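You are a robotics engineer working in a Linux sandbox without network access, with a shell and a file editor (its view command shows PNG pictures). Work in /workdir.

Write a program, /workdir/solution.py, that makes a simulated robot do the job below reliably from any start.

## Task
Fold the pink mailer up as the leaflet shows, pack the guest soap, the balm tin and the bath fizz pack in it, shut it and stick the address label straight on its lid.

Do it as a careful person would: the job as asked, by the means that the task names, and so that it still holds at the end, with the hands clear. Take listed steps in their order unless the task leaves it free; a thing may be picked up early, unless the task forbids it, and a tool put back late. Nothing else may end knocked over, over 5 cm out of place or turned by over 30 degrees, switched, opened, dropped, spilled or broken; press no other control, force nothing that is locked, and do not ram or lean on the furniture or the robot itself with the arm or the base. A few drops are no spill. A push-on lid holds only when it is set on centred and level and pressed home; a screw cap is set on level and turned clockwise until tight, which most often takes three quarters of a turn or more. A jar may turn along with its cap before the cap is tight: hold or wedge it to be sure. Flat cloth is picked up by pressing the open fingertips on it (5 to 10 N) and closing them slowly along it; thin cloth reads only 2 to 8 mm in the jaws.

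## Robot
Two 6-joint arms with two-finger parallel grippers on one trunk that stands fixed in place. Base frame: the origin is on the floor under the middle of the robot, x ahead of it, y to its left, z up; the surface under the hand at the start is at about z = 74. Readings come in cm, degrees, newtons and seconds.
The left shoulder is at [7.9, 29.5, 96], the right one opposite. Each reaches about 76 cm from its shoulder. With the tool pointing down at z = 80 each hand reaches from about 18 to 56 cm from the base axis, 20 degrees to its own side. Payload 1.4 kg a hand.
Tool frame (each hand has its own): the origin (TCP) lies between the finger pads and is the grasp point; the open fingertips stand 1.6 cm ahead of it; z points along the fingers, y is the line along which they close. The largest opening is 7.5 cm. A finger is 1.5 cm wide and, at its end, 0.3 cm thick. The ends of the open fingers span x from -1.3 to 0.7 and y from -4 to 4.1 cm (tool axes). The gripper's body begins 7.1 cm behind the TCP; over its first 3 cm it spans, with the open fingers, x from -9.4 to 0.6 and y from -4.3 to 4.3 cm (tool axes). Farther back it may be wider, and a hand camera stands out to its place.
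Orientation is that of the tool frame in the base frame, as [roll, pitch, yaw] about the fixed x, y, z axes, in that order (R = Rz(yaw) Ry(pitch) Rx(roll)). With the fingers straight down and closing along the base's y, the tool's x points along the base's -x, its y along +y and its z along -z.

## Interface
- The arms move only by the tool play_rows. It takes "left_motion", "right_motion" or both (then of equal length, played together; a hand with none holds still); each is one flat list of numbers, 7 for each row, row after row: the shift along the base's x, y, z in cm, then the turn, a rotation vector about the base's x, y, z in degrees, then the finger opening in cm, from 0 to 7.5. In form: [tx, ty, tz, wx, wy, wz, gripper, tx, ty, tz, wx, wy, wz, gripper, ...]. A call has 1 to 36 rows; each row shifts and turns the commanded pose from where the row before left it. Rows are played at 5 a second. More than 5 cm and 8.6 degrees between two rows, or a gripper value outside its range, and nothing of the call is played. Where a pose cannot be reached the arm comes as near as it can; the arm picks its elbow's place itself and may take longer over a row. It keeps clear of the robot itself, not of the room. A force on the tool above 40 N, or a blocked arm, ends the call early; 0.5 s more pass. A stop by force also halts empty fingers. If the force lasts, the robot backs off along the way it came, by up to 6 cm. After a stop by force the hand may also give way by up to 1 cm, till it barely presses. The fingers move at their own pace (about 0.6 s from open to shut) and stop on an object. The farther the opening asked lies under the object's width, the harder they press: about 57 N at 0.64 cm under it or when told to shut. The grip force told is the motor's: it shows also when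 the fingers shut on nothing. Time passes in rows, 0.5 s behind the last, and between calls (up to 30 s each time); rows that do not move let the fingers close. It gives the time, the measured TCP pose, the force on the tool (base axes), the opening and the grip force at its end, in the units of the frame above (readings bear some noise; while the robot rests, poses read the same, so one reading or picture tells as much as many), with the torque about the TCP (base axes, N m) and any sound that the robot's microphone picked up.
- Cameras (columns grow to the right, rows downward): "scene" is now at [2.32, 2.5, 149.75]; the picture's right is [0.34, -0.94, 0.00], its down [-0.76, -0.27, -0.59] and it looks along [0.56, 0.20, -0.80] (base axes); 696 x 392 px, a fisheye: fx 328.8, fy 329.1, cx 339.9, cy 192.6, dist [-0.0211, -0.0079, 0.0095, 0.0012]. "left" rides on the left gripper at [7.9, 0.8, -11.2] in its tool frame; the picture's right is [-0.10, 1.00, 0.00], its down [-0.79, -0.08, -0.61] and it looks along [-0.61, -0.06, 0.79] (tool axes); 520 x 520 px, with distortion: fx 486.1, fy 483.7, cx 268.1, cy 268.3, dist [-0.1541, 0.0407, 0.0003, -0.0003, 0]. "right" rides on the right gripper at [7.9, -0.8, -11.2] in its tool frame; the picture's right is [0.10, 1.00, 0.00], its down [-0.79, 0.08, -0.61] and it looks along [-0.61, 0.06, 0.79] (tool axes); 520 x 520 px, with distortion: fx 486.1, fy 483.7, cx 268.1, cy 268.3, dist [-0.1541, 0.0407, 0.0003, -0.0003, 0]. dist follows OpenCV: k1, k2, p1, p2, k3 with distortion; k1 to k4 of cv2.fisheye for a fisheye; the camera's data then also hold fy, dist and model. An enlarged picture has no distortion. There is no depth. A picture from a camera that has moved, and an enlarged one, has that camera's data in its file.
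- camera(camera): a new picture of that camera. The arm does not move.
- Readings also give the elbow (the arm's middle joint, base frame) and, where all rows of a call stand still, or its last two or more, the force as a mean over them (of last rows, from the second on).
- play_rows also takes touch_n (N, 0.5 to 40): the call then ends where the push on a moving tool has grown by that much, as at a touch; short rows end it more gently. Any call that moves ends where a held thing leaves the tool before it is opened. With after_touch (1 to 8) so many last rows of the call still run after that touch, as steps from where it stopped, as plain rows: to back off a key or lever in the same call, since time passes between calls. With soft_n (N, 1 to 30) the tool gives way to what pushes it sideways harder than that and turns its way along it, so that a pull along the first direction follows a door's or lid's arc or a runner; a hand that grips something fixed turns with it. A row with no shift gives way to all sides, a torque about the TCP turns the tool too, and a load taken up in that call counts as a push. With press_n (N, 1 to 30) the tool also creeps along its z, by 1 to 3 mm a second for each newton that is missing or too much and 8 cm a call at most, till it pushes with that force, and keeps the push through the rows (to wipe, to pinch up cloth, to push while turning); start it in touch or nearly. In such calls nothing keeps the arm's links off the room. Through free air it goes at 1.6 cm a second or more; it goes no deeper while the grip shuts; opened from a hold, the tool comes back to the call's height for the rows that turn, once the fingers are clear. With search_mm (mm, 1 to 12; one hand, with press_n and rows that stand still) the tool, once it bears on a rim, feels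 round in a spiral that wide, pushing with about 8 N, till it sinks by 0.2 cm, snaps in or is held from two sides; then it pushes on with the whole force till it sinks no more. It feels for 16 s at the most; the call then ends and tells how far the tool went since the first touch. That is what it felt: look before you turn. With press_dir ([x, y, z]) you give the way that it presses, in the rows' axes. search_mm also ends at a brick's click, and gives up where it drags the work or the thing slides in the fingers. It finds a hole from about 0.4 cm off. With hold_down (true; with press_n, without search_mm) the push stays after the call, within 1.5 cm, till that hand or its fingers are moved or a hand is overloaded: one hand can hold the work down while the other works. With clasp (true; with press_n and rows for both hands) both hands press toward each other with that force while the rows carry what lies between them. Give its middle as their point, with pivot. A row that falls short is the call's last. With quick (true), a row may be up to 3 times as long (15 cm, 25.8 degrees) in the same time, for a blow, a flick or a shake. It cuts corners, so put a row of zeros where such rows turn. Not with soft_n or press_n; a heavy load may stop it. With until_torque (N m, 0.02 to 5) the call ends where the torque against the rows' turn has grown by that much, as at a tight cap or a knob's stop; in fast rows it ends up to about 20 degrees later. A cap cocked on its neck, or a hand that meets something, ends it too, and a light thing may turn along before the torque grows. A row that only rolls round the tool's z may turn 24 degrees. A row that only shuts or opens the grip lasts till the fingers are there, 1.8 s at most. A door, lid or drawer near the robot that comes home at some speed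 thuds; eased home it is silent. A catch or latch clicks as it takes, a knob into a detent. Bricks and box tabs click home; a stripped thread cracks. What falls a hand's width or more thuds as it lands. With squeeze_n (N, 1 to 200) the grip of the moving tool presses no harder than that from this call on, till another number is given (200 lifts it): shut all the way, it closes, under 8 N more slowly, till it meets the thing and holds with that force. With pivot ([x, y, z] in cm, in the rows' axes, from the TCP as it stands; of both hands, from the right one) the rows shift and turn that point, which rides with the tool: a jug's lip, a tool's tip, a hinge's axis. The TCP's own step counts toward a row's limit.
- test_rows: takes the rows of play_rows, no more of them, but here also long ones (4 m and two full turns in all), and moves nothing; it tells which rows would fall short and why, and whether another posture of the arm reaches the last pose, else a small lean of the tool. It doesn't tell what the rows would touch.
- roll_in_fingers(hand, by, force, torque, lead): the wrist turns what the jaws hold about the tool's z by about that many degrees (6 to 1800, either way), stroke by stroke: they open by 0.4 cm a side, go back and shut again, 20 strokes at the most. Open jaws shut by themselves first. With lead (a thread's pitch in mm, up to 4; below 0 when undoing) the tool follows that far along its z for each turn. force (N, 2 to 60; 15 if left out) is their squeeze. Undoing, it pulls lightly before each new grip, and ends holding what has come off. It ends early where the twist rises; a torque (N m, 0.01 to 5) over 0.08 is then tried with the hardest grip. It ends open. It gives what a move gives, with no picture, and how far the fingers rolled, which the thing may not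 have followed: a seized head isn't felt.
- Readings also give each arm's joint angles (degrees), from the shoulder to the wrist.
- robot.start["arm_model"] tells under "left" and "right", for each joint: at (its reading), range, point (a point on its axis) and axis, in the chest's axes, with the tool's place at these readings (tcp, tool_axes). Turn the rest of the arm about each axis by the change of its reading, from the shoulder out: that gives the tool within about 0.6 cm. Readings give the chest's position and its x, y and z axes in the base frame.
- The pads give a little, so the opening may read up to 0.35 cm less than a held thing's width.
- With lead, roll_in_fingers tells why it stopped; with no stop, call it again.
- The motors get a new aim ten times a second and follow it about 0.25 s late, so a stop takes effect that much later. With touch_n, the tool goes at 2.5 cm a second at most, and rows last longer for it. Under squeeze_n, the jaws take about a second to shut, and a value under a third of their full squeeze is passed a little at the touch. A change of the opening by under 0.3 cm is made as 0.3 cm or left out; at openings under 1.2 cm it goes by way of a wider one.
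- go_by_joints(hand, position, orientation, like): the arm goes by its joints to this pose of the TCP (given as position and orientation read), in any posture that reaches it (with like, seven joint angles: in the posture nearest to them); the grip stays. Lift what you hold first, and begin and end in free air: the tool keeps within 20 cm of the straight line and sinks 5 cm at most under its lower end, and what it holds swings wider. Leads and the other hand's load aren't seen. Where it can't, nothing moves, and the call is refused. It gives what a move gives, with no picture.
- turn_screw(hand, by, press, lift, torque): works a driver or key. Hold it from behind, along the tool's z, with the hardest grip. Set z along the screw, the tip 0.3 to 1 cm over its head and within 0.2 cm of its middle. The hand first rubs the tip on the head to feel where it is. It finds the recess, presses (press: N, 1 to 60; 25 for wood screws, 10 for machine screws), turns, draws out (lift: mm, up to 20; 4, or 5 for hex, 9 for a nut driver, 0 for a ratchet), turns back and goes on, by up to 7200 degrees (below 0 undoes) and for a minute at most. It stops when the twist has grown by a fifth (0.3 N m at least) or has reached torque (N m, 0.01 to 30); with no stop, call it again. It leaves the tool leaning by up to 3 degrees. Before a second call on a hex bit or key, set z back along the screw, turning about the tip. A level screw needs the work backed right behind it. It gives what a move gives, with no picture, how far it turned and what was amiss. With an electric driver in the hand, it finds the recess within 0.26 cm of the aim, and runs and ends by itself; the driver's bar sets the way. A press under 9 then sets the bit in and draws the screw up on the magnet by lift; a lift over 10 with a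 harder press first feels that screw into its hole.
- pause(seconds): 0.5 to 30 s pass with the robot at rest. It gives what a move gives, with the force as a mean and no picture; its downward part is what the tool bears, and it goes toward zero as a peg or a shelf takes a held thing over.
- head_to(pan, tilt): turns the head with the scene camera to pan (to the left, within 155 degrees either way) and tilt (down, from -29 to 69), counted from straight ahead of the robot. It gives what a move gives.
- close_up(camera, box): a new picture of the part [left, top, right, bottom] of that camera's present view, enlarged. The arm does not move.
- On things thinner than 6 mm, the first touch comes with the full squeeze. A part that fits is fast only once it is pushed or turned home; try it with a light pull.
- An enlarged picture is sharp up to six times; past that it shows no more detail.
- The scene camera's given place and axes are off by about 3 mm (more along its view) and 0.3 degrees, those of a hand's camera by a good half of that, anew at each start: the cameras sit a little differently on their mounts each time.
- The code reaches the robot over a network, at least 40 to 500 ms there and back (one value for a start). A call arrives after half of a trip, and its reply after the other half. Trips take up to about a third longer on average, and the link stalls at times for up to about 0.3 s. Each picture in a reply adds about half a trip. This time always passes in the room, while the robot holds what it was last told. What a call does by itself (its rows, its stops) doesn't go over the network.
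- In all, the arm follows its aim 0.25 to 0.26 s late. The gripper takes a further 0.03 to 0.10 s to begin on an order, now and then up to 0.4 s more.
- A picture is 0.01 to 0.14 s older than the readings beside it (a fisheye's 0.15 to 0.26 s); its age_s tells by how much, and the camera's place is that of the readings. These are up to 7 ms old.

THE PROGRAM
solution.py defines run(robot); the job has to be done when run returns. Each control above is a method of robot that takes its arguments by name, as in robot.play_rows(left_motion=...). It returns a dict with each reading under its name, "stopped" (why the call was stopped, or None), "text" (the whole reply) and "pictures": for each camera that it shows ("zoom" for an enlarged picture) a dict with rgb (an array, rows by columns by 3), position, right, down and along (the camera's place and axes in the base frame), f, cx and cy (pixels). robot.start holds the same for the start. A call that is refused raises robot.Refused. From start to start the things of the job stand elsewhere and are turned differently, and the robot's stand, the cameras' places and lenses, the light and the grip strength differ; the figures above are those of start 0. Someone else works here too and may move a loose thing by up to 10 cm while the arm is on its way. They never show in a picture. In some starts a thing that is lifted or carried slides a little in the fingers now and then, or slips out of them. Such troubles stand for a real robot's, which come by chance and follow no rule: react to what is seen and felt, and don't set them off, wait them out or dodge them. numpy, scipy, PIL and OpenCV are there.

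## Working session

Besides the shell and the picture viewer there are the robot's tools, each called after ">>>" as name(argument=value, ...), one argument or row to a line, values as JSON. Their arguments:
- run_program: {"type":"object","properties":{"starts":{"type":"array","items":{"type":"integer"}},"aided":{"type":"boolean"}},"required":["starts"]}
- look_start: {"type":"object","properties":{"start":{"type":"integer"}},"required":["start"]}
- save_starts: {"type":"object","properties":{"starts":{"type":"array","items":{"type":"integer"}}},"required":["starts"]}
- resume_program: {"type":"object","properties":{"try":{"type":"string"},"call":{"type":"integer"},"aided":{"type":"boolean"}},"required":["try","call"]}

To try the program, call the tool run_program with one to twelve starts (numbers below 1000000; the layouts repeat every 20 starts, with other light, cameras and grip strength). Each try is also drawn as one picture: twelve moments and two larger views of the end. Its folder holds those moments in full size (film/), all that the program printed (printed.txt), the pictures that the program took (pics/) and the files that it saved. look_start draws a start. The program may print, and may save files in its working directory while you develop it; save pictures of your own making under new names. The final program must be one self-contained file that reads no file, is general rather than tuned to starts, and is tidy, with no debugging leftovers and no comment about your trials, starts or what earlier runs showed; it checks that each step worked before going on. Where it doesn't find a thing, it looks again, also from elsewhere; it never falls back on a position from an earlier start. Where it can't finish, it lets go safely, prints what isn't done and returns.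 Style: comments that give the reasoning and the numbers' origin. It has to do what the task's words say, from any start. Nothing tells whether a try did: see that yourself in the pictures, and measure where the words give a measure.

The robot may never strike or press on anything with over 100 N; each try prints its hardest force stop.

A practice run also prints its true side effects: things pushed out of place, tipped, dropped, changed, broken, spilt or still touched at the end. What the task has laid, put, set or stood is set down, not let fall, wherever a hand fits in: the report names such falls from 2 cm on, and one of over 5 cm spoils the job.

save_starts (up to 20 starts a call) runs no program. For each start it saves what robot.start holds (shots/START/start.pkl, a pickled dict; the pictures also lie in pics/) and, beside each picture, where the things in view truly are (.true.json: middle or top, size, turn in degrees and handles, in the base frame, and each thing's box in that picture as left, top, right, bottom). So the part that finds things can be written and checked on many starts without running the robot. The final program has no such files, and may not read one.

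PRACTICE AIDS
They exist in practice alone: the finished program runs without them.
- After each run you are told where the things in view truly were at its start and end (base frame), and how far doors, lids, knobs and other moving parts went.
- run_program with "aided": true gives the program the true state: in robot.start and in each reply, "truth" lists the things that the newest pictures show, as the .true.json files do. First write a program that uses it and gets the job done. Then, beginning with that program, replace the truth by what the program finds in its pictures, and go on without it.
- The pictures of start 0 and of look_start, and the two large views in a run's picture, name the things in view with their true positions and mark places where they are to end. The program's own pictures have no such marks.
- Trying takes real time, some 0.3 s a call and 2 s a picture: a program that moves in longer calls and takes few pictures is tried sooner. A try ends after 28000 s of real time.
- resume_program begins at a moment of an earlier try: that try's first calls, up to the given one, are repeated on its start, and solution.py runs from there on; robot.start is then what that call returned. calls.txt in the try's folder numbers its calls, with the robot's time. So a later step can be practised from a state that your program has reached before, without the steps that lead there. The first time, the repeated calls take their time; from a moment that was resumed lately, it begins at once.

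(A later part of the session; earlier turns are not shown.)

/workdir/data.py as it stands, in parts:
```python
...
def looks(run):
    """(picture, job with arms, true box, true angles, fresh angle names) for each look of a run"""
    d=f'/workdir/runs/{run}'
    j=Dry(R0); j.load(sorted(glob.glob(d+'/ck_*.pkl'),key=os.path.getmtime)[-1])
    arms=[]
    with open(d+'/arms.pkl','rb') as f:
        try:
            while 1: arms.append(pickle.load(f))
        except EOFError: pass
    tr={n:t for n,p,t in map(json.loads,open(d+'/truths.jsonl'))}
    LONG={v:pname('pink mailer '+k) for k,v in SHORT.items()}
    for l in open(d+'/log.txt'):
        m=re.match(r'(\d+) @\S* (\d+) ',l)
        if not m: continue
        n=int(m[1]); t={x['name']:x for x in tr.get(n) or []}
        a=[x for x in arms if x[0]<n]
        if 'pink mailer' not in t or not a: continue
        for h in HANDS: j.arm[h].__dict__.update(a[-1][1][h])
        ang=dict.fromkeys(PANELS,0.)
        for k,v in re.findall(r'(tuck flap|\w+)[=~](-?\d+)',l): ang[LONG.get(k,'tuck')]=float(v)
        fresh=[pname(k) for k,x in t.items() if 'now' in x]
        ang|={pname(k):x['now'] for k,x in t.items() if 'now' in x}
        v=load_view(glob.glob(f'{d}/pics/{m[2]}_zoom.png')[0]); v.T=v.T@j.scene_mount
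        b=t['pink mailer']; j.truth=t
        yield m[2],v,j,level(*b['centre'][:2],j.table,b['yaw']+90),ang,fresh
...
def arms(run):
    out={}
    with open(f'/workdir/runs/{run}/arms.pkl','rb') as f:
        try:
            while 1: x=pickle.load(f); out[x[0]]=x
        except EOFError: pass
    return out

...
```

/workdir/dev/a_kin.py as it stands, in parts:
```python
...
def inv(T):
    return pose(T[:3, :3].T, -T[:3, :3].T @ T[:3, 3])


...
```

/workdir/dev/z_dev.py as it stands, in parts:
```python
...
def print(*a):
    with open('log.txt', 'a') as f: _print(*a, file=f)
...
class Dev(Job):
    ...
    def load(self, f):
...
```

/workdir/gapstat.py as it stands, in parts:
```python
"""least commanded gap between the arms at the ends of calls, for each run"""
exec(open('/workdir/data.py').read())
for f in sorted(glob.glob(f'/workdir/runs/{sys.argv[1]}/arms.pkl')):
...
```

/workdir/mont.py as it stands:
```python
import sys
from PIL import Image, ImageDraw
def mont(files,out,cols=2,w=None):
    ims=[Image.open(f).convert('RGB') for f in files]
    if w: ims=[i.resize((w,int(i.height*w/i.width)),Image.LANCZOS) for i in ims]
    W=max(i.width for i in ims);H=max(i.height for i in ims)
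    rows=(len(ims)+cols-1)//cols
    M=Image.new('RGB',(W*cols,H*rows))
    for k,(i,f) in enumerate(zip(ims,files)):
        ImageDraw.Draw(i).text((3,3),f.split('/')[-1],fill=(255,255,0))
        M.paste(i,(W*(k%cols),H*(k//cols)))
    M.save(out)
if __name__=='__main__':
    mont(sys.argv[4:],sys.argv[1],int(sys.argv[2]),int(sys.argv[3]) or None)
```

```bash
cd /workdir && ./Q 142_start86 "passed its limit" 32 3; cat dev/z_dev.py | head -90
```

```text
--- 142_start86 215   B~78 F~90
183 l[-2. 10.3 9.1] e[ 0.3 -0.2 0.3] f[-0.2 0.9 1.2] w0.0/43 LFe=83
184 r[-2.9 -3.9 9.9] e[0.6 0.3 0.7] f[ 0.1 2.1 -5.7] w0.0/39
185 l[-19.1 44.1 22.8] e[-0.1 -0.1 0.3] f[-0.1 -0.1 -2.6] w0.0/42 r[ -4. -46.9 22.7] e[ 0.2 -0.2 0.3] f[-0.4 0.6 -3.1] w0.0/40
186 @ 222
187 r[-1. -3.4 7.3] e[-0.1 -0.4 -0.3] f[ 0.6 2.3 -4.3] w0.0/40
188 @ 225
189 r[-0.9 -3.8 -0.1] e[ 0. -0.4 -0.3] f[ -1.5 0. -19.2] w0.0/40
190 l[-5.9 3.7 4.6] e[ 0.1 -0.3 0.6] f[ 6.1 -1. -3.1] w0.0/42 F=92
191 l[-7.8 7.7 10.5] e[ 0.7 -0.3 0.5] f[-0.9 1.8 2.5] w0.0/43 F=90
192 r[-0.1 -3. 10. ] e[0.7 0.3 0.8] f[ 0.3 2.8 -6.7] w0.0/40
193 l[-18.2 44.3 22.3] e[ 0. -0.2 -0.2] f[-0.3 0.9 1.5] w0.0/42 r[ -4.3 -46.7 22.7] e[ 0.3 -0.2 0.2] f[-0.5 0.4 -2.9] w0.0/40
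194 @ 231
195 r[ 4. -8.7 7.8] e[-0.4 -0.2 -0.3] f[ 0.8 0.5 -1.1] w3.5/0
196 @ 234
197 r[ 4.4 -8.5 3.7] e[ 0.3 -0. 0.1] f[-0.6 0.5 -2.6] w3.5/0
198 r[ 4.3 -8.5 3.7] e[ 0.2 -0.1 0.1] f[-0.5 0.5 -2.9] w0.2/56
199 r[ 7.3 -7.3 3.2] e[-0.1 -0.3 -0.1] f[-1.2 0. 3.8] w0.2/56 box[2.4 0.5 0.7] 9/4 B=70
200 r[ 2.2 -8.7 3.4] e[ 0.1 -0.1 -0.1] f[-2.8 -0.4 -3.8] w0.2/56 B=77 RBe=82
201 @ 239
202 @ 240
203 l[-0.5 21.8 2.1] e[-0.4 -0.2 -0.4] f[-2.7 2.6 6.2] w0.0/42
204 r[ 1.8 -10. 3.3] e[ 0.1 -0.3 -0.2] f[ 0.1 0.9 -8.6] w0.2/56 box[-1. -0.2 1. ] -2/5 RBe=79 Ro=5
205 l[-0.4 19.9 1. ] e[-0.3 1.6 -0.7] f[-0.1 -2.9 1.3] w0.0/42 box[-0.9 -0.4 1. ] -2/5
206 l[-0.5 19. 1. ] e[-0.4 1. -0.7] f[-2.4 -1.5 6. ] w0.0/42 r[ 2.6 -10. 3.4] e[ 0.9 -0.8 -0.2] f[-9.3 -1.5 6.4] w0.2/56 Li=5 Lo=6 Lt=5 RBe=83
207 l[-0.9 19.1 0.9] e[-0.8 1.8 -1.3] f[ 2.1 -5.3 0.4] w0.0/42 RBe=85
208 l[ 0.6 15.7 4.9] e[0.7 0.2 0.7] f[-0.7 -2.8 3.2] w0.0/42 Li=23 Lo=8 Lt=35
209 l[ 0.5 12.2 7.3] e[ 0.6 -0.7 0.8] f[-1.2 -0.3 0.9] w1.7/0 Lo=28 Lt=52
210 l[0.3 8.9 8.5] e[ 0.4 -0.7 0.7] f[-0.3 -0.8 -0.8] w4.0/0 LFe=85 Li=20 Lo=50 Lt=56
211 l[0.1 5.2 8.1] e[ 0.2 -0.9 0.6] f[-0.6 0.4 -0.5] w5.1/0 LFe=88 Lo=75 Lt=59
212 l[0.3 3.5 7.1] e[ 0.4 -1.2 2. ] f[ 4.4 -1.7 -8. ] w4.8/0 LBe=96 LFe=92 Li=15 Lo=91
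213 l[0.8 3.8 6.7] e[ 0.9 -0.9 2.7] f[ 6.9 -3.4 -13.9] w4.5/0 LFe=94 Li=17 Lt=62
214 l[0.8 4.1 6.4] e[ 0.9 -0.8 2.7] f[ 9. -4.7 -19.1] w4.2/0
215 l[0.8 4.1 6.4] e[ 0.9 -0.8 2.7] f[ 9.1 -4.8 -19.2] w4.2/0
   !! 216 ['stopped in row 1 (left hand): the force on the tool passed its limit at 43 N (the readings are from after the stop); the commanded pose is now the measured on
216 l[1. 4. 6.4] e[ 1.1 -0.9 2.8] f[ 8.6 -4.4 -18.4] w4.2/0 Li=19


import pickle, os, time, json, copy
np.set_printoptions(precision=2, suppress=True, linewidth=220)
_print = print; DEBUG = os.environ.get('DBG')
def print(*a):
    with open('log.txt', 'a') as f: _print(*a, file=f)
SHORT = {'front wall': 'F', 'back wall': 'B', 'lid': 'Lid', 'left outer wall': 'Lo', 'left wall top': 'Lt', 'left inner wall': 'Li', 'right outer wall': 'Ro', 'right wall top': 'Rt', 'right inner wall': 'Ri',
         'left front ear': 'LFe', 'left back ear': 'LBe', 'right front ear': 'RFe', 'right back ear': 'RBe', 'left lid wing': 'Lw', 'right lid wing': 'Rw'}
KNOWN = ('stops so far', 'time', 'left_', 'right_', 'chest', 'head', 'right joints', 'left joints', 'taken')
STUFF=[np.array([(x,y,z) for x,y in((27,-30),(38,-25),(62,-25),(62,-55),(27,-55)) for z in(74,81.5)]), block((28,66),(23,52),(74,77.2))]
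gaps=lambda a,b: Fences(b).gaps(a)
def pname(n): return n[12:].replace(' wall', '').replace('lid wing', 'wing').replace(' flap', '')
JOB = [None]
def record(kind, view, **d):
    j = JOB[0]
    if j is None: return
    jpg = cv2.imencode('.jpg', view.rgb.astype(np.uint8)[..., ::-1], [cv2.IMWRITE_JPEG_QUALITY, 96, cv2.IMWRITE_JPEG_SAMPLING_FACTOR, cv2.IMWRITE_JPEG_SAMPLING_FACTOR_444])[1]
    with open('seen.pkl', 'ab') as f: pickle.dump(d | dict(kind=kind, n=j.ncall, stage=j.stage, jpg=jpg, view={k: v for k, v in view.__dict__.items() if k != 'rgb'}, truth=j.truth, box=j.box, angles=dict(j.angles), loose=getattr(j, 'loose', ()), table=j.table, e0=getattr(j, 'e0', None)), f)
_init, _match = Likeness.__init__, match_thing
def _rec_init(self, view, wood, hiding): record('look', view, wood=wood, hiding=hiding); _init(self, view, wood, hiding)
Likeness.__init__ = _rec_init
def match_thing(view, wood, name, guess, *a, **k):
    r = _match(view, wood, name, guess, *a, **k); record('thing', view, wood=wood, name=name, guess=guess, a=a, k=k, result=r); return r
class Dev(Job):
    ncall = 0; truth = {}; verbose = False; t = 0
    def call(self, name, **kw):
        r = Job.call(self, name, **kw)
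        self.last = {k: v for k, v in r.items() if 'gripper' in k} or getattr(self, 'last', {}); self.ncall += 1; self.t = r.get('time', self.t)
        if r.get('truth'): self.truth = self.truth | {t['name']: t | {'at': self.ncall} for t in r['truth']}
        extra = [l for l in r['text'].split('\n') if not l.startswith(KNOWN) and 'of its own' not in l]
        if extra: print('   !!', self.ncall, extra)
        if name in ('close_up', 'camera'):
            with open('truths.jsonl', 'a') as f: f.write(json.dumps([self.ncall, sorted(os.listdir('pics'))[-1], r.get('truth')]) + '\n')
        if name == 'play_rows':
            with open('arms.pkl', 'ab') as f: pickle.dump((self.ncall, {h: dict(a.__dict__) for h, a in self.arm.items()}, getattr(self, 'box', None), {k: v for k, v in self.__dict__.items() if k in ('angles', 'holder', 'rolled', 'places', 'things', 'clicks', 'taken', 'in_hand')}), f)
            moved = [h for h in HANDS if h + '_motion' in kw]
            if self.verbose == 'own': self.call('camera', camera=moved[0])
            if self.verbose == 'other': self.call('camera', camera=OTHER[moved[0]])
            if self.verbose == 'zoom': self.zoom(apply(self.arm[moved[0]].now, TIP), 12)
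            if self.verbose: self.show(moved)
        return r
    worst = {}
    def dev_check(self, hands):
        P = {h: arm_parts(h, a.q, a.grip) for h, a in self.arm.items()}
        def note(k, g):
            if g.min() < self.worst.get(k, (99,))[0]: self.worst[k] = (round(float(g.min()), 1), [int(i) for i in np.unravel_index(g.argmin(), g.shape)], self.ncall + 1)
        note('hands', gaps(P['left'], P['right']))
        C = {h: arm_parts(h, ik(h, hands[h][1] if h in hands else a.sent)[0], a.grip) for h, a in self.arm.items()}
        note('cmd hands', gaps(C['left'], C['right']))
        for h in hands:
            q = self.arm[h].q
            note('cmd trunk', gaps(C[h], TRUNK)[:, 0])
            note('trunk', gaps(P[h], TRUNK)[:, 0]); note('table', np.array([p[:, 2].min() - 74 + 9 * (k < 4) for k, p in enumerate(P[h])]))
            if self.box is not None: note('card', gaps(P[h], list(panel_bodies(self.box, self.angles).values())) + 9 * (np.arange(len(P[h])) < 2)[:, None])
            note('stuff', gaps(P[h], list(self.things.values()) or TRUNK))
            note('joint', np.minimum(q - LOW, HIGH - q))
    def show(self, hands=(), tag=''):
        s = f'{self.ncall} {tag}'
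        for h in hands:
            a = self.arm[h]; Bi = inv(self.box)
            P = TIP + a.push[3:]; p = apply(Bi @ a.now, P)
            s += f' {h[0]}{p.round(1)} e{(p - apply(Bi @ a.goal, P)).round(1)} r{(self.box[:3, :3].T @ between(a.goal, a.now)[3:]).round().astype(int)} f{(self.box[:3, :3].T @ a.load()).round(1)} w{a.width:.1f}/{self.last[h + "_gripper_force"]:.0f}'
        m = self.truth.get('pink mailer'); b = ''
        if m: b += f" box{apply(inv(self.box), m['centre']).round(1)} {m['yaw'] + 90 - yaw_of(self.box):.0f}/{m['tilt']}"
        b += ' ' + ' '.join(f"{SHORT.get(n[12:], n[12:])}{'=' if t.get('at') == self.ncall else '~'}{t['now']:.0f}" for n, t in sorted(self.truth.items()) if abs(t.get('now', 0)) > 2.5)
        t = self.truth.get('address label')
        if t and t['at'] == self.ncall and t['centre'][2] != 81.5: b += f" label{t['centre']} {t['yaw'] + 90}/{t['tilt']} {t['foot_top_z']}"
        for n in GIFTS:
            t = self.truth.get(n); p = t and apply(inv(self.true_box()), t['centre'])
            if t and t['at'] == self.ncall and (abs(p[1]) < 9 or p[2] > 3) and not self.angles['left wing'] > 9: b += f" {n.split()[1]}{p.round(1)}/{t['tilt']}"
        if tag or b != getattr(self, 'shown', ''): s += b
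        self.shown = b
        print(' '.join(s.split()))
    def true_box(self):
        m = self.truth['pink mailer']; return level(*m['centre'][:2], self.table, m['yaw'] + 90)
    def look(self, *loose, **k):
        self.loose = loose; far = Job.look(self, *loose, **k)
        if 'pink mailer' in self.truth:
            e = between(self.true_box(), self.box)[[0, 1, 5]]; self.e0 = getattr(self, 'e0', e)
            bad = [f"{k}:{t['now']:.0f}>{self.angles[k]:.0f}" for n, t in self.truth.items() if (k := pname(n)) in PANELS and t['at'] == self.ncall and abs(t['now'] - self.angles[k]) > (5 if k in loose else 14)]
            if bad or np.linalg.norm((e - self.e0) / (1, 1, 4)) > .55: print('   SEE', self.ncall, (e - self.e0).round(1), *bad)
            self.show(tag='@ ' + sorted(os.listdir('pics'))[-1][:3])
        else: print(self.ncall, '@', sorted(os.listdir('pics'))[-1][:3], f'box{self.box[:2, 3].round(1)} {yaw_of(self.box):.0f}', *(f"{''.join(w[0] for w in k.title().split())}={self.angles[k]:.0f}" for k in PANELS if self.angles[k]))
        return far
    def seen_at(self, hand, name, expected):
        T = Job.seen_at(self, hand, name, expected); print('   confirm', self.ncall, name.split()[1], T if T is None else between(expected, T)[[0, 1, 2, 5]].round(1)); return T
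    def snap(self, tag='', radius=19):
        self.zoom(apply(self.box, (2, 0, 4)), radius); self.show(tag='@' + tag + ' ' + sorted(os.listdir('pics'))[-1][:3])
    def save(self, tag):
```

```bash
cd /workdir && cat > rollstat.py <<'E'
import re,sys,glob
# print the first lines of each side roll: found by the hover at |v|~22
for d in sorted(sum((glob.glob(f'runs/{p}*') for p in sys.argv[2:]),[])):
    try: L=open(d+'/log.txt').read().split('\n')
    except: continue
    for i,l in enumerate(L):
        m=re.match(r'(\d+) ([lr])\[ *(-?[\d.]+) +(-?[\d.]+) +(-?[\d.]+) *\]',l)
        if m and abs(abs(float(m[4]))-22)<.8 and abs(float(m[5])-2.3)<.9 and abs(float(m[3]))<1.5:
            h=m[2]; H=h.upper(); out=[]; 
            ang={k:int(v) for k,v in re.findall(r' (\w+)[=~](-?\d+)',[x for x in L[:i+1] if ' B' in x][-1])}
            first=ang.get('Lo',0)<60 and ang.get('Ro',0)<60
            B=ang['B']; tilt=re.search(r'box\[[^]]*\] (-?\d+/\d+)',L[i+1])
            for x in L[i+2:i+2+int(sys.argv[1])]:
                mm=re.search(h+r'\[ *(-?[\d.]+) +(-?[\d.]+) +(-?[\d.]+) *\] e\[ *(-?[\d.]+) +(-?[\d.]+) +(-?[\d.]+) *\]',x)
                if not mm: break
                new={k:int(v) for k,v in re.findall(r' (\w+)[=~](-?\d+)',x)}
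                if new: ang=new
                out.append(f"{abs(float(mm[2])):.1f},{float(mm[3]):.1f}:{ang.get(H+'o',0)}/{ang.get(H+'t',0)}/{ang.get(H+'i',0)}".replace(':0/0/0',''))
            print(d[5:].replace('_start','/'),m[1],h,'1st' if first else '2nd',f'B{B}',tilt and tilt[1],*out)
E
python3 rollstat.py 9 141 142 | grep 1st; python3 rollstat.py 9 142 | grep 2nd
```

```text
141/227 234 l 1st B88 -0/7 19.6,0.7 18.8,1.0:11/7/6 18.2,2.2:13/14/13 14.8,5.5:24/35/13 12.4,7.5:53/26/7 9.3,8.3:77/24/6 6.6,8.0:90/34/10 5.0,6.1:90/73/12 4.4,4.0:90/99/17
141/246 210 l 1st B89 -1/7 19.5,1.2 18.6,1.4:10/7/6 18.3,2.1:8/14/14 15.1,5.2:15/39/19 12.3,7.5:41/43/15 9.2,8.6:66/38/13 6.1,8.4:89/35/12 4.8,6.3:90/66/17 4.5,4.0:89/98/19
141/62 332 l 1st B91 -2/6 19.6,0.7 18.8,0.9:10/7/6 18.5,1.9:8/15/14 14.5,6.0:28/34/15 11.8,8.0:58/24/10 8.5,8.4:80/25/10 6.2,7.3:90/43/16 5.0,5.4:90/83/14 4.9,3.4:90/99/26
141/70 204 l 1st B90 -0/7 19.3,0.5 18.4,0.9:12/7/6 17.9,2.0:10/17/15 14.5,5.3:23/38/14 12.0,7.3:48/36/12 8.5,8.4:77/28/8 5.7,7.4:90/45/14 4.5,5.2:90/87/12 4.6,3.3:90/99/27
141/71 170 r 1st B89 0/7 19.5,1.2 18.7,1.2:10/6/6 18.4,1.9:10/10/9 15.4,4.9:13/39/18 12.9,7.0:33/48/15 9.3,8.5:64/42/11 6.0,8.3:87/41/11 4.5,5.7:90/76/15 4.6,3.4:90/99/26
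141/73 196 l 1st B88 0/7 19.7,0.9 18.9,1.0:10/6/6 18.5,2.0:8/13/12 15.3,5.3:15/39/18 12.4,7.6:40/44/14 8.8,8.9:68/38/12 5.3,7.9:90/41/12 4.5,5.1:90/82/16 4.8,3.2:90/100/29
141/75 203 r 1st B86 -0/6 19.7,0.6 18.9,0.8:9/6/6 18.3,2.0:9/14/13 15.1,5.2:14/40/18 12.4,7.5:40/43/14 8.8,8.7:69/37/12 5.5,7.8:90/44/14 4.1,4.8:90/89/16 5.0,2.8:90/99/37
141/76 187 l 1st B88 0/7 19.7,1.0 18.8,1.1:10/7/6 18.5,2.2:9/14/13 15.1,5.4:18/38/18 12.5,7.6:44/38/15 8.9,8.9:72/31/12 6.1,7.9:90/38/14 4.8,5.6:90/78/16 4.8,3.4:90/99/25
141/78 187 l 1st B89 -1/7 19.2,1.1 18.8,1.1:9/7/6 18.5,1.9:9/12/11 14.6,5.6:22/37/18 11.9,7.7:50/32/14 8.6,8.5:76/29/13 5.7,7.6:90/40/17 4.6,5.5:90/76/18 4.7,3.6:90/98/23
141/82 236 r 1st B88 0/6 19.6,0.9 18.8,1.0:10/6/6 18.4,2.1:10/12/12 15.3,5.1:14/38/19 12.5,7.6:40/42/14 8.9,8.8:68/37/12 5.8,8.2:90/36/12 4.7,5.5:90/78/17 4.7,3.5:90/99/26
142/77 179 r 1st B86 0/6 19.6,1.1 18.9,1.3:8/4/4 18.9,1.8:7/8/7 15.6,5.0:9/36/22 12.4,7.6:33/45/18 8.8,9.0:62/40/16 5.2,8.3:86/41/16 3.9,5.8:88/70/20 4.4,3.8:88/98/22
142/79 197 r 1st B88 -1/7 19.5,0.9 18.7,1.0:9/6/5 18.4,1.7:9/10/9 15.3,4.9:12/40/19 12.6,7.1:34/48/15 9.3,8.5:63/42/13 6.0,8.2:86/41/12 4.4,5.8:90/72/16 4.6,3.5:90/99/23
142/80 188 r 1st B85 -0/7 19.7,1.0 18.6,1.2:9/6/5 18.5,1.8:9/10/9 15.5,4.9:12/38/20 12.7,7.2:34/45/16 9.2,8.6:64/41/14 5.6,8.4:87/41/14 4.3,5.9:90/71/18 4.5,3.7:90/96/24
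142/81 196 r 1st B88 -1/7 19.6,1.1 18.8,1.3:10/7/7 18.5,2.0:9/13/12 15.3,5.2:14/39/20 12.2,7.7:42/43/15 8.8,8.8:69/37/13 5.6,7.9:90/41/14 4.8,5.4:90/80/17 4.8,3.5:90/99/25
142/83 195 l 1st B81 -9/4 20.1,0.7 19.8,0.8:4/0/0 20.1,2.1:4/10/10 15.2,5.9:13/30/43 11.8,8.1:41/32/40 8.0,9.3:62/31/39 5.4,7.6:74/22/24 6.6,4.2:67/16/20 6.9,1.9:90/10/16
142/84 210 l 1st B89 0/6 19.5,1.0 18.8,1.1:10/6/6 18.6,2.2:9/10/9 15.4,5.2:12/38/20 13.0,7.3:31/46/17 9.4,8.9:61/40/14 6.1,8.4:83/40/14 4.2,6.1:90/66/18 4.7,3.5:89/99/26
142/85 188 l 1st B87 -0/6 19.6,1.1 18.9,1.4:8/5/4 18.8,1.9:8/9/8 15.3,5.3:12/37/23 12.4,7.7:38/41/18 8.9,9.0:64/37/16 5.5,8.0:90/36/16 4.6,5.6:90/72/21 4.7,3.5:90/99/25
142/86 203 l 1st B77 -2/5 19.9,1.0 19.0,1.0:6/5/5 19.1,0.9:5/6/6 15.7,4.9:8/35/23 12.2,7.3:28/52/22 8.9,8.5:50/56/20 5.2,8.1:75/59/20 3.5,7.1:91/60/15 3.8,6.7:91/62/17
142/87 214 l 1st B90 1/8 19.6,0.7 18.6,0.9:11/6/6 17.6,2.4:15/15/14 14.6,5.4:27/33/14 12.4,7.2:52/24/7 9.1,8.3:76/22/6 6.5,7.8:90/34/10 5.1,5.6:90/83/11 4.4,3.9:90/97/21
142/88 186 l 1st B85 -0/7 19.5,1.1 18.7,1.2:8/5/4 18.2,2.1:10/9/8 15.4,5.1:11/39/18 12.9,7.2:31/46/14 9.3,8.6:57/47/14 6.0,8.5:82/43/12 4.0,6.2:90/66/18 4.5,3.8:88/98/24
142/77 221 l 2nd B87 0/7 19.6,1.1 19.1,1.1:10/8/7 18.6,2.2:10/14/13 15.5,4.9:10/45/18 12.9,7.0:32/53/15 9.3,8.5:64/45/12 6.0,8.2:86/45/12 4.6,5.7:90/76/15 4.8,3.3:90/99/25
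142/79 229 l 2nd B89 0/7 19.7,0.9 19.0,1.2:10/8/8 18.3,2.4:12/14/14 15.1,5.3:19/39/15 12.6,7.6:46/35/11 9.5,8.6:70/31/10 6.4,8.0:90/36/10 5.0,5.8:90/76/14 4.7,3.6:90/99/22
142/80 225 l 2nd B86 0/7 19.5,0.7 18.8,0.8:10/9/8 18.2,2.0:12/13/12 15.0,5.1:18/38/16 12.5,7.4:44/37/12 9.4,8.4:70/31/9 6.2,8.0:90/36/10 4.7,5.6:90/80/14 4.7,3.4:90/99/27
142/81 239 l 2nd B88 1/7 19.5,0.8 18.8,0.9:10/8/7 18.4,2.0:10/13/13 15.3,5.1:16/38/19 12.6,7.4:41/40/14 9.5,8.6:66/36/12 6.1,8.1:90/35/12 4.9,5.6:90/75/16 4.7,3.2:90/99/27
142/84 248 r 2nd B88 -1/7 18.8,1.2 18.5,1.2:11/7/6 18.3,2.0:11/11/10 15.4,4.7:12/42/17 12.8,6.9:36/49/13 9.3,8.4:67/41/10 6.0,8.2:89/40/10 4.7,5.8:90/74/14 4.7,3.6:90/99/20
142/85 221 r 2nd B88 -1/7 18.9,1.0 18.6,1.1:10/7/6 18.2,2.1:11/13/12 15.2,4.8:16/40/16 12.9,6.9:39/41/13 9.1,8.4:72/32/9 5.9,7.8:90/40/11 4.7,5.4:90/81/13 4.9,3.2:90/100/26
142/87 258 r 2nd B90 -0/7 19.7,0.9 19.1,1.1:11/8/7 18.6,1.8:9/14/13 15.1,5.1:16/40/18 12.4,7.5:45/42/13 9.0,8.5:73/36/11 6.1,8.2:90/40/12 4.8,5.9:90/78/15 4.8,3.8:90/100/23
142/88 220 r 2nd B86 0/7 19.6,0.3 19.2,0.4:8/9/9 18.0,2.0:11/18/15 14.8,5.2:20/42/13 12.2,7.4:47/39/9 8.7,8.2:74/36/8 5.9,7.4:90/46/10 4.5,5.2:90/86/11 4.8,3.5:90/99/24
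```

```bash
cd /workdir && cat data.py | head -40; cat > staystat.py <<'E'
import re,sys,glob,pickle
import numpy as np
exec(open('/workdir/data.py').read())
rows=[]
for d in sorted(sum((glob.glob(f'runs/{p}*') for p in sys.argv[1:]),[])):
    try: L=open(d+'/log.txt').read().split('\n')
    except: continue
    A={}
    try:
        with open(d+'/arms.pkl','rb') as f:
            while True:
                r=pickle.load(f); A[r[0]]=r
    except Exception as e: pass
    for i,l in enumerate(L):
        m=re.match(r'(\d+) ([lr])\[ *(-?[\d.]+) +(-?[\d.]+) +(-?[\d.]+) *\].* f\[ *(-?[\d.]+) +(-?[\d.]+) +(-?[\d.]+) *\] w0\.[123]/',l)
        if m and int(m[1]) in A and abs(A[int(m[1])][1]['left' if m[2]=='l' else 'right']['push'][2]+8)<.01 and '@' in L[i+1]+L[i+2]:
            n=int(m[1]); nxt=min(k for k in A if k>n); h='left' if m[2]=='l' else 'right'
            ang={k:int(v) for k,v in re.findall(r' (\w+)[=~](-?\d+)',l)}
            b=re.search(r'box\[[^]]*\] (-?\d+/\d+)',l)
            sh=inv(A[n][2])@A[nxt][2]
            print(d[5:].replace('_start','/'),n,m[2],f"B{ang.get('B')}>{A[nxt][3]['angles']['back']:.0f}",b and b[1],f'{sh[0,3]:.1f},{sh[1,3]:.1f} z{m[5]} u{m[3]}',end=' | ')
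E
python3 staystat.py 13 14
```

```text
"""offline data: exec(open('data.py').read())"""
import sys,glob
_argv=sys.argv; sys.argv=['x']; exec(open('/workdir/dry.py').read().split("if __name__")[0]); sys.argv=_argv
from PIL import Image, ImageDraw
def load_view(f):
    d=json.load(open(f[:-4]+'.json')); d['rgb']=np.array(Image.open(f).convert('RGB')); return View(d)
def pname(n): return n[12:].replace(' wall','').replace('lid wing','wing').replace(' flap','')
def looks(run):
    """(picture, job with arms, true box, true angles, fresh angle names) for each look of a run"""
    d=f'/workdir/runs/{run}'
    j=Dry(R0); j.load(sorted(glob.glob(d+'/ck_*.pkl'),key=os.path.getmtime)[-1])
    arms=[]
    with open(d+'/arms.pkl','rb') as f:
        try:
            while 1: arms.append(pickle.load(f))
        except EOFError: pass
    tr={n:t for n,p,t in map(json.loads,open(d+'/truths.jsonl'))}
    LONG={v:pname('pink mailer '+k) for k,v in SHORT.items()}
    for l in open(d+'/log.txt'):
        m=re.match(r'(\d+) @\S* (\d+) ',l)
        if not m: continue
        n=int(m[1]); t={x['name']:x for x in tr.get(n) or []}
        a=[x for x in arms if x[0]<n]
        if 'pink mailer' not in t or not a: continue
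        for h in HANDS: j.arm[h].__dict__.update(a[-1][1][h])
        ang=dict.fromkeys(PANELS,0.)
        for k,v in re.findall(r'(tuck flap|\w+)[=~](-?\d+)',l): ang[LONG.get(k,'tuck')]=float(v)
        fresh=[pname(k) for k,x in t.items() if 'now' in x]
        ang|={pname(k):x['now'] for k,x in t.items() if 'now' in x}
        v=load_view(glob.glob(f'{d}/pics/{m[2]}_zoom.png')[0]); v.T=v.T@j.scene_mount
        b=t['pink mailer']; j.truth=t
        yield m[2],v,j,level(*b['centre'][:2],j.table,b['yaw']+90),ang,fresh
def sheet(ims,cols,w,out='/workdir/pics/m.png'):
    ims=[Image.fromarray(np.clip(i,0,255).astype(np.uint8)).convert('RGB') for i in ims]
    h=int(w*ims[0].size[1]/ims[0].size[0]); o=Image.new('RGB',(cols*w,-(-len(ims)//cols)*h))
    for k,i in enumerate(ims): o.paste(i.resize((w,h),Image.LANCZOS),(k%cols*w,k//cols*h))
    o.save(out)
def at_call(run,n,ck=None):
    """job (arms as at call n) and the view taken by call n, and its truth"""
    d=f'/workdir/runs/{run}'; j=Dry(R0)
133/50 208 r B88>88 -1/0 0.4,0.3 z3.4 u1.9 | 133/55 183 r B85>86 -3/0 0.5,0.1 z3.4 u1.8 | 133/56 184 r B89>90 -2/0 0.9,-0.0 z3.7 u1.8 | 133/57 177 r B89>90 -6/0 1.2,-0.3 z3.2 u1.8 | 134/60 185 l B87>88 2/0 -0.1,-0.8 z3.2 u1.4 | 134/61 183 r B89>88 -2/0 0.1,0.2 z3.1 u1.6 | 134/63 203 r B89>90 -6/0 0.9,0.9 z2.4 u0.5 | 134/64 183 r B86>86 -5/0 1.3,0.3 z3.3 u1.6 | 134/65 184 r B84>85 -1/0 0.4,0.1 z3.3 u1.9 | 134/66 198 r B88>88 -5/0 0.8,0.4 z3.3 u2.1 | 134/67 181 r B88>88 3/0 -0.6,-0.1 z3.6 u1.8 | 134/68 200 r B88>88 2/0 -0.5,0.3 z3.5 u1.8 | 134/69 194 r B88>88 -3/0 0.3,0.5 z3.4 u1.4 | 134/72 182 r B88>88 4/1 -0.7,0.5 z3.8 u1.7 | 134/74 167 r B85>85 -5/0 0.8,0.5 z3.5 u1.6 | 140/231 168 l B87>88 0/0 0.5,-0.3 z3.2 u2.2 | 140/237 177 l B88>88 4/0 0.1,-0.3 z3. u1.2 | 140/246 199 r B88>88 -5/0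 0.2,0.2 z3.4 u1.5 | 141/227 231 r B88>88 3/0 -0.4,0.3 z3.9 u1.8 | 141/246 207 r B89>90 1/1 0.3,1.2 z3.7 u2.3 | 141/62 329 r B91>90 8/0 -0.9,-0.3 z3.2 u2. | 141/70 201 r B90>89 8/0 -1.4,0.3 z3.5 u1.4 | 141/70 219 r BNone>89 None 0.3,-0.5 z3.5 u1.7 | 141/70 230 r BNone>89 None -0.0,-1.4 z3.5 u1.9 | 141/70 249 r B89>89 1/0 -0.4,-0.2 z3.5 u1.5 | 141/70 260 r B89>88 2/0 -0.8,0.3 z3.6 u1.3 | 141/71 167 l B89>90 5/0 0.5,-0.2 z3.2 u1.3 | 141/73 193 r B88>88 -3/0 0.2,0.1 z3.3 u1.4 | 141/75 200 l B86>86 4/0 0.6,-0.2 z3.9 u1.7 | 141/76 184 r B88>88 -1/0 0.8,0.1 z3.6 u2. | 141/78 184 r B89>89 0/0 0.9,-0.3 z3.6 u2.2 | 141/82 233 l B88>88 5/0 0.2,-0.8 z3.4 u1.3 | 142/77 176 l B86>87 -1/0 -0.3,0.2 z3.5 u1.4 | 142/79 194 l B88>88 4/0 0.0,-0.9 z3.5 u1. | 142/80 185 l B85>85 3/0 0.2,-0.8 z3.3 u2. | 142/81 193 l B88>88 3/0 0.2,-0.2 z3.1 u1.5 | 142/83 192 r B81>86 -2/8 1.9,0.5 z3.7 u2.2 | 142/83 228 r BNone>86 None 1.4,0.4 z2.3 u1.1 | 142/83 262 r BNone>86 None 0.7,4.3 z3.3 u0.9 | 142/83 264 r BNone>86 None 0.0,0.0 z3.3 u0.3 | 142/84 207 r B89>89 0/0 0.6,-0.1 z3.3 u1.5 | 142/85 185 r B87>88 1/0 -0.5,0.2 z3.1 u1.5 | 142/86 200 r B77>78 -8/0 1.6,0.8 z3.4 u2.2 | 142/86 221 r B77>78 -1/0 -0.3,-0.1 z3.4 u1.5 | 142/86 254 r BNone>78 None -1.5,0.1 z3.1 u1.2 | 142/86 288 r BNone>78 None 0.1,-0.2 z3.1 u2.1 | 142/86 299 r B88>88 -2/0 -0.4,0.3 z3.3 u1.2 | 142/86 333 r BNone>88 None 0.2,0.2 z3.3 u2.2 | 142/86 349 r BNone>88 None 1.1,-1.6 z3.1 u2.7 | 142/86 379 r BNone>88 None -0.7,0.7 z3.1 u1.4 | 142/86 390 r B88>88 -4/0 0.1,0.6 z3.3 u1.5 | 142/86 406 r BNone>88 None 1.1,-1.5 z3.2 u2.7 | 142/86 436 r BNone>88 None -0.7,0.5 z3.1 u1.6 | 142/86 452 r BNone>88 None 0.4,-0.7 z3.1 u2.2 | 142/87 211 r B90>89 7/1 -0.7,0.7 z3.9 u2. | 142/88 183 r B85>86 -1/0 0.2,1.1 z3.4 u1.8 | 
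```

```bash
cd /workdir && ls runs/142_start83/pics | wc -l; python3 mont.py pics/m.png 3 600 runs/142_start83/pics/226_zoom.png runs/142_start83/pics/231_zoom.png runs/142_start83/pics/270_zoom.png runs/142_start86/pics/234_zoom.png runs/142_start86/pics/239_zoom.png runs/142_start84/pics/$(grep -E "^208 @" runs/142_start84/log.txt | cut -d' ' -f3)_zoom.png; grep -E "^(186|187|188|189|190|191|192|193) " runs/142_start83/log.txt; grep -E "^(194|196|197|198|199|200|201) " runs/142_start86/log.txt;  grep -E "^(20[2-8]) " runs/142_start84/log.txt
```

```text
126
186 @ 224 box[ 0.5 -0.1 0. ] 0/0 B~32 F~86 LBe~87 LFe=84 RBe~89 RFe=88
187 r[ 5.5 -8.2 8.1] e[-0.3 0.3 -0.1] r[0 0 1] f[ 0.4 -1.1 2.4] w3.5/0 box[ 0.5 -0.1 0. ] 0/0 B=32 F=86 LBe=87 LFe~84 RBe=89 RFe=88
188 @ 226 box[ 0.4 -0.1 0. ] 0/0 B=32 F=86 LBe=87 LFe~84 RBe=89 RFe=88
189 r[ 5.3 -8.3 3.9] e[-0.2 0.2 0.1] r[0 0 0] f[ 0.6 -0.9 3. ] w3.5/0
190 r[ 5.3 -8.3 3.9] e[-0.2 0.2 0.1] r[0 0 0] f[ 0.5 -0.6 2.3] w0.2/58 box[0.3 0.3 0.1] 1/0 B=33 F=85 LBe=86 LFe~84 RBe=90 RFe=88
191 r[ 4.7 -7.9 2.9] e[-0.5 0.1 -0.1] r[0 1 0] f[ 1.8 0.1 -1.2] w0.2/58 box[2.7 0.1 0.9] 6/8 B=80 F=85 LBe=86 LFe~84 RBe=95 RFe=88
192 r[ 2.2 -8.2 3.7] e[0.5 0.1 0.5] r[ 0 -1 0] f[ 0.7 0.6 -8.9] w0.2/58 box[2.2 0.3 0.9] -2/8 B=81 F=87 LBe=86 LFe~84 RBe=87 RFe=74
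193 @ 231 box[ 0.3 -0.3 0.9] -0/8 B=81 F=87 LBe=86 LFe~84 RBe=87 RFe=74
194 @ 231 box[-1.1 -0.2 0.2] 0/0 B~41 F~90 LBe~87 LFe=83 RBe~91 RFe=88
196 @ 234 box[-1.1 -0.2 0.2] 0/0 B=41 F=90 LBe=87 LFe~83 RBe=91 RFe=88
197 r[ 4.4 -8.5 3.7] e[ 0.3 -0. 0.1] r[0 0 0] f[-0.6 0.5 -2.6] w3.5/0
198 r[ 4.3 -8.5 3.7] e[ 0.2 -0.1 0.1] r[0 0 0] f[-0.5 0.5 -2.9] w0.2/56 box[-1.1 -0.2 0.3] 0/0 B=41 F=90 LBe=87 LFe~83 RBe=90 RFe=88
199 r[ 7.3 -7.3 3.2] e[-0.1 -0.3 -0.1] r[-1 1 0] f[-1.2 0. 3.8] w0.2/56 box[2.4 0.5 0.7] 9/4 B=70 F=90 LBe=87 LFe~83 RBe=91 RFe=88
200 r[ 2.2 -8.7 3.4] e[ 0.1 -0.1 -0.1] r[ 1 0 -1] f[-2.8 -0.4 -3.8] w0.2/56 box[0.5 0.8 0.2] -8/0 B=77 F=90 LBe=87 LFe~83 RBe=82 RFe=88
201 @ 239 box[-1.1 -0.2 0.2] 0/0 B=77 F=90 LBe=87 LFe~83 RBe=82 RFe=88
202 r[ 5.6 -8.5 8.3] e[-0. 0. 0.1] r[0 0 0] f[ 0.1 0. -0.4] w3.5/0 box[ 0.2 -0.2 0.1] 0/0 B=34 F=86 LBe~88 LFe~88 RBe=87 RFe=87
203 @ 240 box[ 0.2 -0.2 0.1] 0/0 B=34 F=86 LBe~88 LFe~88 RBe=87 RFe=87
204 r[ 5.5 -8.5 4.1] e[ 0.1 -0. 0.2] r[0 0 0] f[-0.3 -0. -0.1] w3.5/0 box[ 0.2 -0.2 0.1] 0/0 B=34 F=86 LBe=88 LFe~88 RBe=87 RFe=87
205 r[ 5.5 -8.5 4.2] e[ 0.1 -0. 0.3] r[0 0 0] f[-0.3 0.1 -0.6] w0.2/53 box[ 0.2 -0.2 0.2] 0/0 B=34 F=86 LBe=88 LFe~88 RBe=90 RFe=87
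206 r[ 3. -7.7 3.1] e[-0.4 -0.3 -0.4] r[-1 1 0] f[-0.5 0.1 1.5] w0.2/53 box[0.7 0.3 0.5] 5/3 B=84 F=86 LBe=88 LFe~88 RBe=95 RFe=87
207 r[ 1.5 -8.9 3.3] e[-0.2 -0.3 -0.4] r[0 0 0] f[ 0.4 0.5 -8.6] w0.2/53 box[ 0.8 -0.2 0.1] 0/0 B=89 F=86 LBe=88 LFe~88 RBe=89 RFe=67
208 @ 245 box[ 0.3 -0.1 0.1] 0/0 B=89 F=86 LBe=88 LFe~88 RBe=89 RFe=67
```

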